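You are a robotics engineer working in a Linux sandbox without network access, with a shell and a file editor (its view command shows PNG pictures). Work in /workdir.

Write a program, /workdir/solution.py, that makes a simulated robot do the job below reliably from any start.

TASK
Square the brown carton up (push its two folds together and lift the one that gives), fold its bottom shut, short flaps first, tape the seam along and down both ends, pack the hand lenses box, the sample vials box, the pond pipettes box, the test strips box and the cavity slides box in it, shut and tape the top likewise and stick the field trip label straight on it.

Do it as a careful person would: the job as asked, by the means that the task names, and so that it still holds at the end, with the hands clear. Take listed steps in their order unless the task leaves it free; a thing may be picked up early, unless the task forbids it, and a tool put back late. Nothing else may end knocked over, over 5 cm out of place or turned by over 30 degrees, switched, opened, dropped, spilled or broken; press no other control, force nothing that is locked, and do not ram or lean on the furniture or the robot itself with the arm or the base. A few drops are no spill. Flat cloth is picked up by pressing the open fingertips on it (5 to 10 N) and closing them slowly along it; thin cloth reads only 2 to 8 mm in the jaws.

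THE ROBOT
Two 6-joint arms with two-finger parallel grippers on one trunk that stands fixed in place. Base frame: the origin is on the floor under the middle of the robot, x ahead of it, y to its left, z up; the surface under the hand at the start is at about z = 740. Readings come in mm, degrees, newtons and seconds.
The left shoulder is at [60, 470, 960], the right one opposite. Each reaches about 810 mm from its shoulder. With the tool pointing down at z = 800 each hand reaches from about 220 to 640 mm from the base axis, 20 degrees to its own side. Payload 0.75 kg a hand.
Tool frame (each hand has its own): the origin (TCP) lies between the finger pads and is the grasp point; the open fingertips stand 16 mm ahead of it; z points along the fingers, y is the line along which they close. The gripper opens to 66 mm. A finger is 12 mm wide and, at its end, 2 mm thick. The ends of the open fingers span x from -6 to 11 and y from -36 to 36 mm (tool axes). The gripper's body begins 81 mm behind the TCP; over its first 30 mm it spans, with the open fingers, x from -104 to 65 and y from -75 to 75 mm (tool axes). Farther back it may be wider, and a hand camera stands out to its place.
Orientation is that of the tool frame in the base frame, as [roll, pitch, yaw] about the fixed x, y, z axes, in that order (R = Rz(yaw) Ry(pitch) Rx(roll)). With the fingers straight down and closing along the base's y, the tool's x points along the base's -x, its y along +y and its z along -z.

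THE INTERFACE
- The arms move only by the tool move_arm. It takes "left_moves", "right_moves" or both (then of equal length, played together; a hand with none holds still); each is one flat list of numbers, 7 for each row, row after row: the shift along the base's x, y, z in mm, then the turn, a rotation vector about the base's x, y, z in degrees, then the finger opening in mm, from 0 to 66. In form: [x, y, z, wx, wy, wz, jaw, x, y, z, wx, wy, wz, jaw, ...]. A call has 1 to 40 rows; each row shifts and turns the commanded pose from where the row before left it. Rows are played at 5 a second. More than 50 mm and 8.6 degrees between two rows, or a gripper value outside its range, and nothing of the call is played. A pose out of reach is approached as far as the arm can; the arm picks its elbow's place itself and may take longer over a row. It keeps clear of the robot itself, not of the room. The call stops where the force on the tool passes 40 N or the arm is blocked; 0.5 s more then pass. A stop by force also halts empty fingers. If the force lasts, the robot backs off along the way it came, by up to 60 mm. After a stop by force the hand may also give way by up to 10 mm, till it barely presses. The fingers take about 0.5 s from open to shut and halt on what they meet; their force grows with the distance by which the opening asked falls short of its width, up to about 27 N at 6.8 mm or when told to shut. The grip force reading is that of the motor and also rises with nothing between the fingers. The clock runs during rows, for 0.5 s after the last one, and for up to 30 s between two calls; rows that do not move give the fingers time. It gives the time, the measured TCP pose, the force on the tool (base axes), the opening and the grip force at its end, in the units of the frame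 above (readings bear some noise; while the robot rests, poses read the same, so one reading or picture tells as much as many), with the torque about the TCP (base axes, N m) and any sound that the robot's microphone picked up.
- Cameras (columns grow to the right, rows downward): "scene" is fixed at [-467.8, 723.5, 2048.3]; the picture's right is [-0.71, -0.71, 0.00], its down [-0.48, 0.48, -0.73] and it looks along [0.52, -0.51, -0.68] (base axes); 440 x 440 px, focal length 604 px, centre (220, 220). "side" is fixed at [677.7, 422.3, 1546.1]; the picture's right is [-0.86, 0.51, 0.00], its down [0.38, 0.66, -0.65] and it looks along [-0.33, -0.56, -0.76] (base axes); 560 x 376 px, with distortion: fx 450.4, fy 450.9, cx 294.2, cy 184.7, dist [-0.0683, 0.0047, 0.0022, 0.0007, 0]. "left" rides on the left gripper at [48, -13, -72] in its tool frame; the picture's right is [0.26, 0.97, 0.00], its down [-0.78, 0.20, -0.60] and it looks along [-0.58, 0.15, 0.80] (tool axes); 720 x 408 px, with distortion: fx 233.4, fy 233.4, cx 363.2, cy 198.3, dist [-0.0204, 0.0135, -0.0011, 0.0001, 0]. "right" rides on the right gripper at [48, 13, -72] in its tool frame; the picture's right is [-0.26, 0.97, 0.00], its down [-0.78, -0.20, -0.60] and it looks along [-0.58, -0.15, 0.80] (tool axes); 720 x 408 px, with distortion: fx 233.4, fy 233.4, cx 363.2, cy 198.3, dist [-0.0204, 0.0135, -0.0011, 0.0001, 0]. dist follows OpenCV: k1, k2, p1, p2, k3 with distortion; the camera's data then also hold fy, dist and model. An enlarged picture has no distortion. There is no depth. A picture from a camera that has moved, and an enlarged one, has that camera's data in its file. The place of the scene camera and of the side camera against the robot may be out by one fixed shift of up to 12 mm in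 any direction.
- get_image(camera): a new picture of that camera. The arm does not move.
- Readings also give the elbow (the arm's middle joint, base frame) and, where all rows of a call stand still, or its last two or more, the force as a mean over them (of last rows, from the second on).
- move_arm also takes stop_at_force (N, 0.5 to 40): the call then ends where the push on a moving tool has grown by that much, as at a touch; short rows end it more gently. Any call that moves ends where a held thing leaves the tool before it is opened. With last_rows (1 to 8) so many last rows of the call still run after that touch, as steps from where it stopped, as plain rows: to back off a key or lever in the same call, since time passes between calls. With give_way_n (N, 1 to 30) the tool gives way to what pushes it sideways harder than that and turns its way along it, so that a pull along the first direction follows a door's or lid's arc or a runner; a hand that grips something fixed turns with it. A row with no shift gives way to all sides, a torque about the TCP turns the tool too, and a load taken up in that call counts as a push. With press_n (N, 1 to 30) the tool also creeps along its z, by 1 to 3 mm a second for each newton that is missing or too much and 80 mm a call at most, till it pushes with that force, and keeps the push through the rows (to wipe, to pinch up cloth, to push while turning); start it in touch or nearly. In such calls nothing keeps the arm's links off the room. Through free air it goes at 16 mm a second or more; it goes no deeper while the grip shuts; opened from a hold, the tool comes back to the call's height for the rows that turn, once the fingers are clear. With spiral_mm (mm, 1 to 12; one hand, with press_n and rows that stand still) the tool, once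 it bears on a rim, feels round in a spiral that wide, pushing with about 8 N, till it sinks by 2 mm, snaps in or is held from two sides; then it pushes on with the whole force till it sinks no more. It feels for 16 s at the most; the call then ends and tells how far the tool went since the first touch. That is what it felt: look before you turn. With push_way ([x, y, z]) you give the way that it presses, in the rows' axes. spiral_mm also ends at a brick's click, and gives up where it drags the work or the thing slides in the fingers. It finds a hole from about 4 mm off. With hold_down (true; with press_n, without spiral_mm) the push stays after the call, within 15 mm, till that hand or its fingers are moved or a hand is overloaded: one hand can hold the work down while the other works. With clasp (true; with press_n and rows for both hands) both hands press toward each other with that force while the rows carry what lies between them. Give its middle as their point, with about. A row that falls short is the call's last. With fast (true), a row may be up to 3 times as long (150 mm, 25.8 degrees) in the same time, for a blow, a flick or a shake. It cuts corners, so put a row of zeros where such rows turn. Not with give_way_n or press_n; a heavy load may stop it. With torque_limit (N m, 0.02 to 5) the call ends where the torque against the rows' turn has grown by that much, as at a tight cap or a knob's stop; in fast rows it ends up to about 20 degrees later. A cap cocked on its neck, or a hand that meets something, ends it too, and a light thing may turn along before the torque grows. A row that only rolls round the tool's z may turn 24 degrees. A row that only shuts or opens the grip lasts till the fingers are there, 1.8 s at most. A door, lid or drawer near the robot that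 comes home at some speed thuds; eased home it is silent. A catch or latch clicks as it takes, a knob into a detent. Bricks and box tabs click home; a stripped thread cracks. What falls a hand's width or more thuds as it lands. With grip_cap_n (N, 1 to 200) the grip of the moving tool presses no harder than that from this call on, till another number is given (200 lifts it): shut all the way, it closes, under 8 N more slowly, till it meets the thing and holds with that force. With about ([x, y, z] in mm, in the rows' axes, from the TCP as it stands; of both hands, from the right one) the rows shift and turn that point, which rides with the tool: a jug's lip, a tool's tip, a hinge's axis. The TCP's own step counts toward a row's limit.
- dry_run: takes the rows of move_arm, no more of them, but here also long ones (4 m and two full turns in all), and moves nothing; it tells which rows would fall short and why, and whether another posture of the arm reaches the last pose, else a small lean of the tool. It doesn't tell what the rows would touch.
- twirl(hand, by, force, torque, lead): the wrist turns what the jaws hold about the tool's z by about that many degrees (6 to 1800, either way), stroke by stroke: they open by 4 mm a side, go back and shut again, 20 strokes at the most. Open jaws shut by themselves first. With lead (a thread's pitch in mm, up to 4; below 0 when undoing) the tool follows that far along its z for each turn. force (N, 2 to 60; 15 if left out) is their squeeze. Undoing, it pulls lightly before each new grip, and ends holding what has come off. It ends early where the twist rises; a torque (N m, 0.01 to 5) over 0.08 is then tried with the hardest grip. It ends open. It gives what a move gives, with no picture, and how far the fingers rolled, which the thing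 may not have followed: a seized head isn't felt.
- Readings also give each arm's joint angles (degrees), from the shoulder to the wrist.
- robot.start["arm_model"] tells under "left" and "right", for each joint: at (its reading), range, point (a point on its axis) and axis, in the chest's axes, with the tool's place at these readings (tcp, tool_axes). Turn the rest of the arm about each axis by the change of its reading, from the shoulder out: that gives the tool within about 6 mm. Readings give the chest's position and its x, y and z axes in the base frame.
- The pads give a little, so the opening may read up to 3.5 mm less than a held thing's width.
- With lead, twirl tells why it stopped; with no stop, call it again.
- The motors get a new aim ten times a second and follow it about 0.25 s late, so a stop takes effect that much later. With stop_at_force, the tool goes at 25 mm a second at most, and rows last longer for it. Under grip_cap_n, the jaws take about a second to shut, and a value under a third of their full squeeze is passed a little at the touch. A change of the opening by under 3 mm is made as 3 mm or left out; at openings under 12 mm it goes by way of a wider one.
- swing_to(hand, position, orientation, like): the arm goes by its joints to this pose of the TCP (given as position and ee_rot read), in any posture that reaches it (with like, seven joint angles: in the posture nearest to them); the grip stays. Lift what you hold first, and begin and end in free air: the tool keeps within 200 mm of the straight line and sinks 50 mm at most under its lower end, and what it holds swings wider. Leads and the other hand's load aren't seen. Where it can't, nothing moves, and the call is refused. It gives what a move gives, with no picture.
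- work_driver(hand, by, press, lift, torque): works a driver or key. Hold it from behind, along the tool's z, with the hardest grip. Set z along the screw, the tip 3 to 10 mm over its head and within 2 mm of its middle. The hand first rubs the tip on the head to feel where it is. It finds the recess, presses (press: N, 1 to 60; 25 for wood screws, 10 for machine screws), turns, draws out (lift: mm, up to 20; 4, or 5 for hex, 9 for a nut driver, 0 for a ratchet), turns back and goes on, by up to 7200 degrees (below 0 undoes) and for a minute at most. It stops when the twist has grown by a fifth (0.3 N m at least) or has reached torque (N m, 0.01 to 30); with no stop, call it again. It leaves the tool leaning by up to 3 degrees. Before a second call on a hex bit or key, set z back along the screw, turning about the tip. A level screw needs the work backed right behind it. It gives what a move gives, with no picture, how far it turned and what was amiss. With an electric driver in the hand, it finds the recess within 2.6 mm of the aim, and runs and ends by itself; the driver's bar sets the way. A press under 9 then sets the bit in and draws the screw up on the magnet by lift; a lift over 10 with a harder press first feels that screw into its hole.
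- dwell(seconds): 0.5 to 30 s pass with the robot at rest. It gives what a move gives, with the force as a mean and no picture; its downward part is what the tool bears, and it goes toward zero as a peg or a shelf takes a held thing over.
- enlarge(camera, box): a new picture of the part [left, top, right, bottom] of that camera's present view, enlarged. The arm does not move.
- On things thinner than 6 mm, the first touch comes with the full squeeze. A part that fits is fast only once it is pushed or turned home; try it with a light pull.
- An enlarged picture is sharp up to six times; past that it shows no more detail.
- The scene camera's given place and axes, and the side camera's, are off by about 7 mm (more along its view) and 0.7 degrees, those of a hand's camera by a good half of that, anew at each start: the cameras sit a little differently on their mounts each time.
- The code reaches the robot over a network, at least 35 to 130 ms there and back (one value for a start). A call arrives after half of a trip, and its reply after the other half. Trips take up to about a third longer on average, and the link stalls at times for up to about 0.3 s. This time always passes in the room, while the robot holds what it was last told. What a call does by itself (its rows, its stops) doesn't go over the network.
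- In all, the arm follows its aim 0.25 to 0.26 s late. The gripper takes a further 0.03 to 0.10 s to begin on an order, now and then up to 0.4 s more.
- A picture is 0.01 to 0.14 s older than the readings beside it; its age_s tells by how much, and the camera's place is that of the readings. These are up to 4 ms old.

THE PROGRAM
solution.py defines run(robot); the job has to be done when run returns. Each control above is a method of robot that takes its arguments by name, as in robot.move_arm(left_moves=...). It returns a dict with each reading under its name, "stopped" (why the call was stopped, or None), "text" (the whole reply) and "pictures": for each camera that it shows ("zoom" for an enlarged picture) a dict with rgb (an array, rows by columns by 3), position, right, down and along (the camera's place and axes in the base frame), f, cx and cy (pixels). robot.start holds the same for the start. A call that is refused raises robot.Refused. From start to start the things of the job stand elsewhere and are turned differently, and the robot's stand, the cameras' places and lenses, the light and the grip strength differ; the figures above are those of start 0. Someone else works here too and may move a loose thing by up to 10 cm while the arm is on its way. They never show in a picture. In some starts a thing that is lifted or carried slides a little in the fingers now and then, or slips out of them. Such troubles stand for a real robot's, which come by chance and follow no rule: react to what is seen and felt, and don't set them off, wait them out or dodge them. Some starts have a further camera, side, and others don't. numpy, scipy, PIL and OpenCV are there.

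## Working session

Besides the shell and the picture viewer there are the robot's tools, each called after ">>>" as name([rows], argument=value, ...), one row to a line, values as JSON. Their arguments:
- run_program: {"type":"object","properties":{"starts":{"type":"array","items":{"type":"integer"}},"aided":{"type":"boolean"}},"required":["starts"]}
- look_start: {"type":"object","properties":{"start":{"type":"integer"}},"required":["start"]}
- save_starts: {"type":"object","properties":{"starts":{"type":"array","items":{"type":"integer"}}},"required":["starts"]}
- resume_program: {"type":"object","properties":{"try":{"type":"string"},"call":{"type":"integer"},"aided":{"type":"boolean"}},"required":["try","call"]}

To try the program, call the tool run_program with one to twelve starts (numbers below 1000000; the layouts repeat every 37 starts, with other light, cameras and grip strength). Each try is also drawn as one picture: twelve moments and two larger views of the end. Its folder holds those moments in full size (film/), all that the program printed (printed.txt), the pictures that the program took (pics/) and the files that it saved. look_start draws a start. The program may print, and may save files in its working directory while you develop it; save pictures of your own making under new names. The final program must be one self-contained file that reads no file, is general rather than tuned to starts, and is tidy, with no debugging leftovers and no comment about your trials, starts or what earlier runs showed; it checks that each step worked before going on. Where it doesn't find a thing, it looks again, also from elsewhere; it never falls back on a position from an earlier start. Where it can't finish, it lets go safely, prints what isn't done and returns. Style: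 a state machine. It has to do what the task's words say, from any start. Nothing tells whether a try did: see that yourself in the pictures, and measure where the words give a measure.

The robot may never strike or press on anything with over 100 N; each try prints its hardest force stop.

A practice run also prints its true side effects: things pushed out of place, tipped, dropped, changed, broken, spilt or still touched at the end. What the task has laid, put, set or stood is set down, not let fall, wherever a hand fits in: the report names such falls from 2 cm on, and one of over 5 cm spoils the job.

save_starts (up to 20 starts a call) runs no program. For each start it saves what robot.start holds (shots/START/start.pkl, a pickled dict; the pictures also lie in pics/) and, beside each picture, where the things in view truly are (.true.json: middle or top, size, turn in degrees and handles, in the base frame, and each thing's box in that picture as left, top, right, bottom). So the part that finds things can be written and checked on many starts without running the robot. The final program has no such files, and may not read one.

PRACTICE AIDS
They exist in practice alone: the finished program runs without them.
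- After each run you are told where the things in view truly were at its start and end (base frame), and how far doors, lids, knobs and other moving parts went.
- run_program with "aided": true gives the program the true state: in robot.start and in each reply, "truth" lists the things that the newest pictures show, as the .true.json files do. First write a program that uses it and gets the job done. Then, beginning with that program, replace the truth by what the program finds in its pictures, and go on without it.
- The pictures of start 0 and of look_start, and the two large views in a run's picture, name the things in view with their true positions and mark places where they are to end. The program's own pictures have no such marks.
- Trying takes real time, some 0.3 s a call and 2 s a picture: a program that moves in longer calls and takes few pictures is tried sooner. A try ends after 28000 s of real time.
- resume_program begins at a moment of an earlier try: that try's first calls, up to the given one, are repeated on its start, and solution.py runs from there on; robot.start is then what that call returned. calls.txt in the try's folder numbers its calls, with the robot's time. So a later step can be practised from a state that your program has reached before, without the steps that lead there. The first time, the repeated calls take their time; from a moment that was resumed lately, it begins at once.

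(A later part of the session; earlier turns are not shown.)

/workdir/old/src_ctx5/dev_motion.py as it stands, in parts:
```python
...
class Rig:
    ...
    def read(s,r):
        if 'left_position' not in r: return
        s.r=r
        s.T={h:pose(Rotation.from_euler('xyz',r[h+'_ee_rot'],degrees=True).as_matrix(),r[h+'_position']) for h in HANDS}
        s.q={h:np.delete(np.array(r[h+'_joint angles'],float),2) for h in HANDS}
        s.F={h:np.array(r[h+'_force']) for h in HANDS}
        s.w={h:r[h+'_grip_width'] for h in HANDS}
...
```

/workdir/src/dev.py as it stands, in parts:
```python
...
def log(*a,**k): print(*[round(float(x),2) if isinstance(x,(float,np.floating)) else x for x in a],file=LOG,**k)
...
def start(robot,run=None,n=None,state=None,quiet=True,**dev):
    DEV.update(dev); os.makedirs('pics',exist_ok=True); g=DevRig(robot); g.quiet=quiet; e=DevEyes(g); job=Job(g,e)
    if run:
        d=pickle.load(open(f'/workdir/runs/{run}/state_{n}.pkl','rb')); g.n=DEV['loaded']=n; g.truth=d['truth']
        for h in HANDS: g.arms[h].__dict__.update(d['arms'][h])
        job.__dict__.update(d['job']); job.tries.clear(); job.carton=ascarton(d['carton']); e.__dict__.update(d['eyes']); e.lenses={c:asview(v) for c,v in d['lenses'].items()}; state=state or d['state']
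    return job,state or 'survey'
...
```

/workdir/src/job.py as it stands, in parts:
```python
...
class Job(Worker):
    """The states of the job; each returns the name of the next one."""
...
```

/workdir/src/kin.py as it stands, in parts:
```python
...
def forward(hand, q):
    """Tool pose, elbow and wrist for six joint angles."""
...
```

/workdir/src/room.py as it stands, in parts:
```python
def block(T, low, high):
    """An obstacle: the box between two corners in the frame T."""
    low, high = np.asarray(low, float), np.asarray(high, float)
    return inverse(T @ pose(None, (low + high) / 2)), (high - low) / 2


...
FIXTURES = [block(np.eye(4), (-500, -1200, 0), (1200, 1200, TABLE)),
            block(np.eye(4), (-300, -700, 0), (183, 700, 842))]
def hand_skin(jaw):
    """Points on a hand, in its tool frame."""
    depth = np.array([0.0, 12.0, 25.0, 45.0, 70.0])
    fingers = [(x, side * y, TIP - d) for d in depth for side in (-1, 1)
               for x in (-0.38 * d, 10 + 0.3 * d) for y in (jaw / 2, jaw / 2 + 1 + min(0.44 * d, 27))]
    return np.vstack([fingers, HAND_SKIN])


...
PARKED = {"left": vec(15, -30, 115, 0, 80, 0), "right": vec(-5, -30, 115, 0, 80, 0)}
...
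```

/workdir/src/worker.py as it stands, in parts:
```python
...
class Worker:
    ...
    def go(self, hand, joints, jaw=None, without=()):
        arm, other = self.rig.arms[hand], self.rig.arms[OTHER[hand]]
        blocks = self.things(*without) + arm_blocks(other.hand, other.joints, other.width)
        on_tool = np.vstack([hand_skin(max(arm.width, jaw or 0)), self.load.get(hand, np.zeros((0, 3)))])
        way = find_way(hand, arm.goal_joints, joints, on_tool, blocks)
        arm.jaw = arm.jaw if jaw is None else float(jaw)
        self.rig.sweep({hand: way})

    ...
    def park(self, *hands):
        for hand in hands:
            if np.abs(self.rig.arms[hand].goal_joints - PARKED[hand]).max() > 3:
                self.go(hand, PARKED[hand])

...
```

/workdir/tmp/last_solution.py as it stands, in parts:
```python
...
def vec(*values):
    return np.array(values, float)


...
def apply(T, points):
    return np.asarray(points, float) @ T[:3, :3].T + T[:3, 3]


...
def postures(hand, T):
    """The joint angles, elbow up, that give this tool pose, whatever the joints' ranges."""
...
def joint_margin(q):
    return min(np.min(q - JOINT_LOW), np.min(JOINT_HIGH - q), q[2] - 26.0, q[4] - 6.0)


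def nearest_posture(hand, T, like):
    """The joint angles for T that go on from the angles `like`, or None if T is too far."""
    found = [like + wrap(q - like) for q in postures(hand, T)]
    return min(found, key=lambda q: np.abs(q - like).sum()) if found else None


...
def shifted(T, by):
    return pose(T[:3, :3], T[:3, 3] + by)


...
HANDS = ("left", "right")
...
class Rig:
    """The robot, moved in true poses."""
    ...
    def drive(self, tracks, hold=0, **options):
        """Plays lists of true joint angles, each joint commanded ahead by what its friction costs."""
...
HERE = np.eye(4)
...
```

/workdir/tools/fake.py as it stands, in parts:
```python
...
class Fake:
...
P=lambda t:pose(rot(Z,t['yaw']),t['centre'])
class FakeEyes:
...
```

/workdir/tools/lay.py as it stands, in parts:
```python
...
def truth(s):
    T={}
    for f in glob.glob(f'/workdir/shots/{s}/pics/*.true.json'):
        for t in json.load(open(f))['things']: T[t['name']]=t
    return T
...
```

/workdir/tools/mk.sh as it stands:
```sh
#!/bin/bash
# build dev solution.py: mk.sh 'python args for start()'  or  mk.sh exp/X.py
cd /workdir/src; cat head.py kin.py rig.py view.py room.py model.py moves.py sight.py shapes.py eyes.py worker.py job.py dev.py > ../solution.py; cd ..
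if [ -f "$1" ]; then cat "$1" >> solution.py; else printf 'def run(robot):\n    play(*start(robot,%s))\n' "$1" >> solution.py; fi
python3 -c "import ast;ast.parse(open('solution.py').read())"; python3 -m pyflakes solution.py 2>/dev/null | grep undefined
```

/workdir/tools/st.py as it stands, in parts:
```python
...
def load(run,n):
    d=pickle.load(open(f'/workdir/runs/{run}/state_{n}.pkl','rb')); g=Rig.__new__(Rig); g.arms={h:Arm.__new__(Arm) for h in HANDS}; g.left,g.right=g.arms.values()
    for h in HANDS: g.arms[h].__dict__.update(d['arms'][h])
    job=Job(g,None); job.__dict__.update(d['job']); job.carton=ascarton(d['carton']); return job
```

```bash
cd /workdir; sed -n 160,190p src/kin.py; python3 - <<'EOF'
exec(open('/workdir/tools/lib.py').read())
for run in ['108_start40','108_start42','108_start13','108_start27','108_start24','108_start16']:
    rows={h:[] for h in HANDS}
    for f in sorted(glob.glob(f'/workdir/runs/{run}/state_*.pkl'),key=lambda f:int(f.split('_')[-1][:-4])):
        d=pickle.load(open(f,'rb'))
        if d['state'] in ('clear_site','drag_carton','open_carton','stand_bottom_up','brace_carton','turn_upright','splay_flaps','pack_boxes','fetch_label','fold_short_flaps'):
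            for h in HANDS:
                a=d['arms'][h]; rows[h].append(np.r_[a['read_joints']-a['aim'],(forward(h,a['read_joints'])[0]-forward(h,a['aim'])[0])[2,3]])
    np.set_printoptions(precision=2)
    for h in HANDS: print(run,h[0],len(rows[h]),np.mean(rows[h],0),np.std(rows[h],0))
EOF
```

```text
def sag(hand, q):
    """How far each joint hangs below its command under the arm's own weight (degrees)."""
    T, elbow, wrist = forward(hand, q)
    s, top = SIDE[hand], SHOULDER[hand]
    across, forearm = rot(Z, s * q[0])[:, 1], unit(wrist - elbow)
    masses = [(0.8, top + 0.7 * (elbow - top)), (0.73, elbow + 187 * forearm), (0.67, wrist + 82 * T[:3, 2])]

    def torque(axis, point, first):
        return sum(axis @ np.cross(at - point, -0.00981 * mass * Z) for mass, at in masses[first:])

    pitch = rot(forearm, s * q[3]) @ across
    return vec(0, 0.13 * torque(across, top, 0), 0.14 * torque(across, elbow, 1),
               0.7 * torque(s * forearm, wrist, 2), 0.2 * torque(pitch, wrist, 2), 0)


GIVE = vec(0.72, 0.21, 0.18, 0.7, 0.3, 1.0)


def loaded(hand, T, *pushes):
    """The pose to command so that the soft arm stands at T while it exerts these forces, each at its point."""
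    found = postures(hand, T)
    if not found:
        return T
    q = found[0]
    nudged = [forward(hand, q + d)[0] @ inverse(T) for d in np.eye(6) * 0.01]
    torques = sum(np.array([np.dot(apply(N, point) - point, force) for N in nudged]) for force, point in pushes)
    return forward(hand, q + GIVE * np.degrees(torques) / 10)[0]
108_start40 l 9 [-0.15 -0.59 -0.34 -0.11  0.55 -0.12  3.52] [0.28 0.78 0.64 0.24 0.99 0.38 5.11]
108_start40 r 9 [-0.04 -0.03 -0.59  0.18  0.27 -0.01  3.34] [0.32 0.66 0.79 0.44 0.44 0.56 2.42]
108_start42 l 18 [ 0.   -0.15  0.08  0.05  0.14  0.05 -0.71] [0.24 0.5  0.34 0.22 0.25 0.34 2.15]
108_start42 r 18 [ 0.11  0.02 -0.14 -0.07  0.18  0.11  0.54] [0.24 0.28 0.32 0.2  0.31 0.37 2.59]
108_start13 l 18 [ 0.03 -0.39 -0.6  -0.27  0.49  0.21  5.08] [0.16 0.56 0.62 0.64 0.59 1.12 5.81]
108_start13 r 18 [ 0.04 -0.06  0.   -0.08  0.11 -0.01  0.33] [0.13 0.29 0.21 0.18 0.31 0.27 1.79]
108_start27 l 18 [ 0.31 -0.37 -0.26 -0.21  0.14  0.33  3.5 ] [0.61 0.76 0.88 0.49 0.76 0.74 6.04]
108_start27 r 18 [ 0.19  0.13 -0.46 -0.11  0.29  0.21  1.12] [0.31 0.63 0.44 0.34 0.42 0.42 2.56]
108_start24 l 17 [ 0.17 -0.19 -0.32  0.04  0.59  0.05  3.09] [0.53 0.72 1.52 0.55 1.41 0.56 6.26]
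108_start24 r 17 [ 0.11 -0.09 -0.03 -0.01  0.31  0.03  0.71] [0.25 0.62 0.88 0.25 0.91 0.45 4.1 ]
108_start16 l 6 [ 0.22 -0.53 -0.57 -0.3   0.6   0.4   5.27] [0.56 0.29 1.24 0.6  0.82 0.59 6.27]
108_start16 r 6 [-0.07 -0.57 -0.02 -0.04  0.01  0.01  2.68] [0.1  0.34 0.38 0.32 0.21 0.23 2.65]
```

```bash
cd /workdir; cat > tmp/r6.py <<'EOF'
import sys; sys.argv=['x','1','2']; __name__='x'
exec(open('/workdir/tools/fake.py').read())
Q={h:[] for h in HANDS}; mv=Fake.move_arm
def move_arm(s,**k):
    r=mv(s,**k)
    for h in HANDS:
        if h+'_moves' in k: Q[h].append(s.q[h].copy())
    return r
Fake.move_arm=move_arm
START=8; TR=truth(START); ROB=Fake(); JOB=Job(Rig(ROB),FakeEyes()); JOB.run()
out={}
for h in HANDS:
    c=[]
    for q in Q[h][12:]:
        T=forward(h,q)[0]; low=apply(T,hand_skin(66))[:,2].min(); q2=nearest_posture(h,shifted(T,Z*max(0,885-low)),q)
        if q2 is not None and joint_margin(q2)>8 and T[0,3]<540: c.append(q2)
    c=np.array(c); pick=[0]; W=vec(.3,1,1,1,1,.6)
    while len(pick)<30: pick.append(int(np.argmax(np.min(np.linalg.norm((c[:,None]-c[pick])*W,axis=2),axis=1))))
    c=list(c[pick]); tour=[PARKED[h]]
    while c: i=int(np.argmin([np.abs(q-tour[-1]).max() for q in c])); tour.append(c.pop(i))
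    out[h]=[q.round(1).tolist() for q in tour[1:]]
json.dump(out,open('/workdir/tmp/postures.json','w')); print({h:np.ptp(out[h],axis=0) for h in HANDS})
EOF
python3 tmp/r6.py; cat > exp/s1.py <<'EOF'
def run(robot):
    job,_=start(robot); g=job.rig; P=json.load(open('/workdir/tmp/postures.json')); D=[]
    job.things=lambda *a: FIXTURES+[block(HERE,(150,-800,700),(900,500,830)),block(HERE,(590,-800,700),(900,-150,1020))]
    rng=np.random.default_rng(0)
    def rec(h,kind):
        a=g.arms[h]; D.append((h,kind,a.aim.copy(),a.sent.copy(),a.lead.copy(),a.read_joints.copy()))
    job.park(*HANDS)
    for h in HANDS:
        for q in P[h]:
            q=np.array(q); s=rng.choice([-1,1],6)
            try:
                job.go(h,q); rec(h,'go')
                for sg in (s,-s):
                    g.drive({h:[q+1.3*sg,q+2.5*sg,q+2.5*sg,q+2*sg,q+1.5*sg,q+sg,q+.5*sg,q]},1); rec(h,'slow')
            except Trouble as t: log(t)
        job.park(h)
    pickle.dump(D,open('sag.pkl','wb'))
EOF
tools/mk.sh exp/s1.py
```

```text
The job is done.
{'left': array([ 71.5,  85.7,  76.8, 281.7,  61. , 298.4]), 'right': array([120.8,  71.8,  93.6, 141.7,  86.1, 303.3])}
```

>>> run_program(starts=[40,42,24], aided=true)

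```text
start 40: the program ran to its end; ended at 436 s after 184 calls; force stops 0; side effects: none; picture: runs/110_start40/film.png
truly, at the start (base frame, mm): brown carton middle [352.0, -262.0, 743.0], turned -100.0 degrees; hand lenses box middle [301.0, 65.0, 756.0], turned 169.0 degrees; brown carton inside top [313.0, -256.0, 815.0], turned -100.0 degrees; sample vials box middle [374.0, -25.0, 757.0], turned -18.0 degrees; pond pipettes box middle [400.0, 89.0, 754.0], turned -89.0 degrees; test strips box middle [520.0, 184.0, 753.0], turned 179.0 degrees; cavity slides box middle [500.0, 88.0, 751.0], turned 158.0 degrees; field trip label middle [635.0, -134.0, 815.0], turned -106.0 degrees; brown carton left top flap middle [434.0, -241.0, 750.0], turned to 0.0 degrees (shut 90.0, open 0.0); brown carton front top flap middle [432.0, -276.0, 743.0], turned to 0.0 degrees (shut 90.0, open 0.0); brown carton left wall middle [358.0, -228.0, 750.0], turned to 2.0 degrees (shut 90.0, open 0.0); brown carton back top flap middle [408.0, -414.0, 752.0], turned to 0.0 degrees (shut 90.0, open 0.0); brown carton back wall middle [328.0, -400.0, 752.0], turned to 178.0 degrees (shut 90.0, open 0.0); brown carton left bottom flap middle [281.0, -215.0, 750.0], turned to 0.0 degrees (shut 90.0, open 0.0); brown carton front bottom flap middle [271.0, -249.0, 743.0], turned to 0.0 degrees (shut 90.0, open 0.0); brown carton right wall middle [322.0, -435.0, 746.0], turned to 2.0 degrees (shut 90.0, open 0.0)
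truly, at the end (base frame, mm): brown carton middle [352.0, -262.0, 743.0], turned -100.0 degrees; hand lenses box middle [301.0, 65.0, 756.0], turned 169.0 degrees; brown carton inside top [313.0, -256.0, 815.0], turned -100.0 degrees; sample vials box middle [374.0, -25.0, 757.0], turned -18.0 degrees; pond pipettes box middle [400.0, 89.0, 754.0], turned -89.0 degrees; test strips box middle [520.0, 184.0, 753.0], turned 179.0 degrees; cavity slides box middle [500.0, 88.0, 751.0], turned 158.0 degrees; field trip label middle [635.0, -134.0, 815.0], turned -106.0 degrees; brown carton right wall middle [322.0, -435.0, 746.0], turned to 2.0 degrees (shut 90.0, open 0.0); brown carton back wall middle [328.0, -400.0, 752.0], turned to 178.0 degrees (shut 90.0, open 0.0); brown carton right bottom flap middle [246.0, -422.0, 746.0], turned to -0.0 degrees (shut 90.0, open 0.0); brown carton back bottom flap middle [248.0, -386.0, 752.0], turned to 0.0 degrees (shut 90.0, open 0.0); brown carton back top flap middle [408.0, -414.0, 752.0], turned to 0.0 degrees (shut 90.0, open 0.0); red tape gun middle [481.0, -624.0, 769.0], turned 10.0 degrees; brown carton front bottom flap middle [271.0, -249.0, 743.0], turned to 0.0 degrees (shut 90.0, open 0.0); brown carton front top flap middle [432.0, -276.0, 743.0], turned to 0.0 degrees (shut 90.0, open 0.0)
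truly, parts that move: brown carton left top flap turns from 90 (shut) to 0 (open) degrees: 0 at the start, 0 to 0 on the way, 0 at the end; brown carton front top flap turns from 90 (shut) to 0 (open) degrees: 0 at the start, 0 to 0 on the way, 0 at the end; brown carton left wall turns from 90 (shut) to 0 (open) degrees: 2 at the start, 2 to 2 on the way, 2 at the end; brown carton back top flap turns from 90 (shut) to 0 (open) degrees: 0 at the start, 0 to 0 on the way, 0 at the end; brown carton back wall turns from 90 (shut) to 0 (open) degrees: 178 at the start, 178 to 178 on the way, 178 at the end; brown carton left bottom flap turns from 90 (shut) to 0 (open) degrees: 0 at the start, 0 to 0 on the way, 0 at the end; brown carton front bottom flap turns from 90 (shut) to 0 (open) degrees: 0 at the start, 0 to 0 on the way, 0 at the end; brown carton right wall turns from 90 (shut) to 0 (open) degrees: 2 at the start, 2 to 2 on the way, 2 at the end

start 42: the program ran to its end; ended at 429 s after 184 calls; force stops 0; side effects: none; picture: runs/110_start42/film.png
truly, at the start (base frame, mm): brown carton middle [284.0, -173.0, 743.0], turned -95.0 degrees; hand lenses box middle [285.0, 153.0, 756.0], turned -177.0 degrees; brown carton inside top [245.0, -170.0, 815.0], turned -95.0 degrees; sample vials box middle [513.0, 109.0, 757.0], turned 143.0 degrees; pond pipettes box middle [389.0, 139.0, 754.0], turned 65.0 degrees; test strips box middle [267.0, 290.0, 753.0], turned 147.0 degrees; cavity slides box middle [290.0, 66.0, 751.0], turned 153.0 degrees; field trip label middle [511.0, -57.0, 815.0], turned -87.0 degrees; brown carton front top flap middle [365.0, -180.0, 743.0], turned to 0.0 degrees (shut 90.0, open 0.0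); brown carton left top flap middle [364.0, -145.0, 750.0], turned to 0.0 degrees (shut 90.0, open 0.0); brown carton back top flap middle [354.0, -319.0, 752.0], turned to 0.0 degrees (shut 90.0, open 0.0); brown carton left wall middle [287.0, -138.0, 750.0], turned to 2.0 degrees (shut 90.0, open 0.0); brown carton back wall middle [273.0, -313.0, 752.0], turned to 178.0 degrees (shut 90.0, open 0.0); brown carton right top flap middle [347.0, -354.0, 746.0], turned to -0.0 degrees (shut 90.0, open 0.0); brown carton right wall middle [270.0, -348.0, 746.0], turned to 2.0 degrees (shut 90.0, open 0.0); brown carton left bottom flap middle [210.0, -132.0, 750.0], turned to 0.0 degrees (shut 90.0, open 0.0)
truly, at the end (base frame, mm): brown carton middle [284.0, -173.0, 743.0], turned -95.0 degrees; hand lenses box middle [285.0, 153.0, 756.0], turned -177.0 degrees; brown carton inside top [245.0, -170.0, 815.0], turned -95.0 degrees; sample vials box middle [513.0, 109.0, 757.0], turned 143.0 degrees; pond pipettes box middle [389.0, 139.0, 754.0], turned 65.0 degrees; test strips box middle [267.0, 290.0, 753.0], turned 147.0 degrees; cavity slides box middle [290.0, 66.0, 751.0], turned 153.0 degrees; field trip label middle [511.0, -57.0, 815.0], turned -87.0 degrees; red tape gun middle [387.0, -556.0, 769.0], turned -4.0 degrees; brown carton right top flap middle [347.0, -354.0, 746.0], turned to -0.0 degrees (shut 90.0, open 0.0); brown carton right wall middle [270.0, -348.0, 746.0], turned to 2.0 degrees (shut 90.0, open 0.0); brown carton back top flap middle [354.0, -319.0, 752.0], turned to 0.0 degrees (shut 90.0, open 0.0); brown carton back wall middle [273.0, -313.0, 752.0], turned to 178.0 degrees (shut 90.0, open 0.0); brown carton back bottom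 flap middle [192.0, -306.0, 752.0], turned to 0.0 degrees (shut 90.0, open 0.0)
truly, parts that move: brown carton front top flap turns from 90 (shut) to 0 (open) degrees: 0 at the start, 0 to 0 on the way, 0 at the end; brown carton left top flap turns from 90 (shut) to 0 (open) degrees: 0 at the start, 0 to 0 on the way, 0 at the end; brown carton back top flap turns from 90 (shut) to 0 (open) degrees: 0 at the start, 0 to 0 on the way, 0 at the end; brown carton left wall turns from 90 (shut) to 0 (open) degrees: 2 at the start, 2 to 2 on the way, 2 at the end; brown carton back wall turns from 90 (shut) to 0 (open) degrees: 178 at the start, 178 to 178 on the way, 178 at the end; brown carton right top flap turns from 90 (shut) to 0 (open) degrees: -0 at the start, -0 to -0 on the way, -0 at the end; brown carton right wall turns from 90 (shut) to 0 (open) degrees: 2 at the start, 2 to 2 on the way, 2 at the end; brown carton left bottom flap turns from 90 (shut) to 0 (open) degrees: 0 at the start, 0 to 0 on the way, 0 at the end

start 24: the program ran to its end; ended at 445 s after 184 calls; force stops 0; side effects: none; picture: runs/110_start24/film.png
truly, at the start (base frame, mm): brown carton middle [365.0, -126.0, 743.0], turned -98.0 degrees; hand lenses box middle [345.0, 168.0, 756.0], turned -35.0 degrees; brown carton inside top [325.0, -121.0, 815.0], turned -98.0 degrees; sample vials box middle [367.0, 62.0, 758.0], turned 82.0 degrees; pond pipettes box middle [400.0, 298.0, 754.0], turned 165.0 degrees; test strips box middle [228.0, 116.0, 753.0], turned -122.0 degrees; cavity slides box middle [550.0, 163.0, 751.0], turned 166.0 degrees; field trip label middle [555.0, -47.0, 815.0], turned -96.0 degrees; brown carton left wall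 middle [370.0, -92.0, 750.0], turned to 2.0 degrees (shut 90.0, open 0.0); brown carton back wall middle [344.0, -265.0, 752.0], turned to 178.0 degrees (shut 90.0, open 0.0); brown carton front top flap middle [445.0, -138.0, 743.0], turned to 0.0 degrees (shut 90.0, open 0.0); brown carton left top flap middle [446.0, -103.0, 750.0], turned to 0.0 degrees (shut 90.0, open 0.0); brown carton back top flap middle [425.0, -277.0, 752.0], turned to 0.0 degrees (shut 90.0, open 0.0); brown carton front bottom flap middle [284.0, -114.0, 743.0], turned to 0.0 degrees (shut 90.0, open 0.0); brown carton left bottom flap middle [293.0, -80.0, 750.0], turned to 0.0 degrees (shut 90.0, open 0.0); brown carton back bottom flap middle [264.0, -253.0, 752.0], turned to 0.0 degrees (shut 90.0, open 0.0)
truly, at the end (base frame, mm): brown carton middle [365.0, -126.0, 743.0], turned -98.0 degrees; hand lenses box middle [345.0, 168.0, 756.0], turned -35.0 degrees; brown carton inside top [325.0, -121.0, 815.0], turned -98.0 degrees; sample vials box middle [367.0, 62.0, 758.0], turned 82.0 degrees; pond pipettes box middle [400.0, 298.0, 754.0], turned 165.0 degrees; test strips box middle [228.0, 116.0, 753.0], turned -122.0 degrees; cavity slides box middle [550.0, 163.0, 751.0], turned 166.0 degrees; field trip label middle [555.0, -47.0, 815.0], turned -96.0 degrees; red tape gun middle [378.0, -518.0, 769.0], turned 15.0 degrees; brown carton right wall middle [339.0, -300.0, 746.0], turned to 2.0 degrees (shut 90.0, open 0.0); brown carton right top flap middle [416.0, -311.0, 746.0], turned to -0.0 degrees (shut 90.0, open 0.0); brown carton back wall middle [344.0, -265.0, 752.0], turned to 178.0 degrees (shut 90.0, open 0.0); brown carton back top flap middle [425.0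, -277.0, 752.0], turned to 0.0 degrees (shut 90.0, open 0.0); brown carton back bottom flap middle [264.0, -253.0, 752.0], turned to 0.0 degrees (shut 90.0, open 0.0)
truly, parts that move: brown carton left wall turns from 90 (shut) to 0 (open) degrees: 2 at the start, 2 to 2 on the way, 2 at the end; brown carton back wall turns from 90 (shut) to 0 (open) degrees: 178 at the start, 178 to 178 on the way, 178 at the end; brown carton front top flap turns from 90 (shut) to 0 (open) degrees: 0 at the start, 0 to 0 on the way, 0 at the end; brown carton left top flap turns from 90 (shut) to 0 (open) degrees: 0 at the start, 0 to 0 on the way, 0 at the end; brown carton back top flap turns from 90 (shut) to 0 (open) degrees: 0 at the start, 0 to 0 on the way, 0 at the end; brown carton front bottom flap turns from 90 (shut) to 0 (open) degrees: 0 at the start, 0 to 0 on the way, 0 at the end; brown carton left bottom flap turns from 90 (shut) to 0 (open) degrees: 0 at the start, 0 to 0 on the way, 0 at the end; brown carton back bottom flap turns from 90 (shut) to 0 (open) degrees: 0 at the start, 0 to 0 on the way, 0 at the end
```

```bash
cd /workdir && wc -l src/*.py
```

```text
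   134 src/dev.py
   173 src/eyes.py
     7 src/head.py
   847 src/job.py
   188 src/kin.py
     5 src/main.py
    98 src/model.py
   207 src/moves.py
   180 src/rig.py
   119 src/room.py
   178 src/shapes.py
   196 src/sight.py
   132 src/view.py
   132 src/worker.py
  2596 total
```

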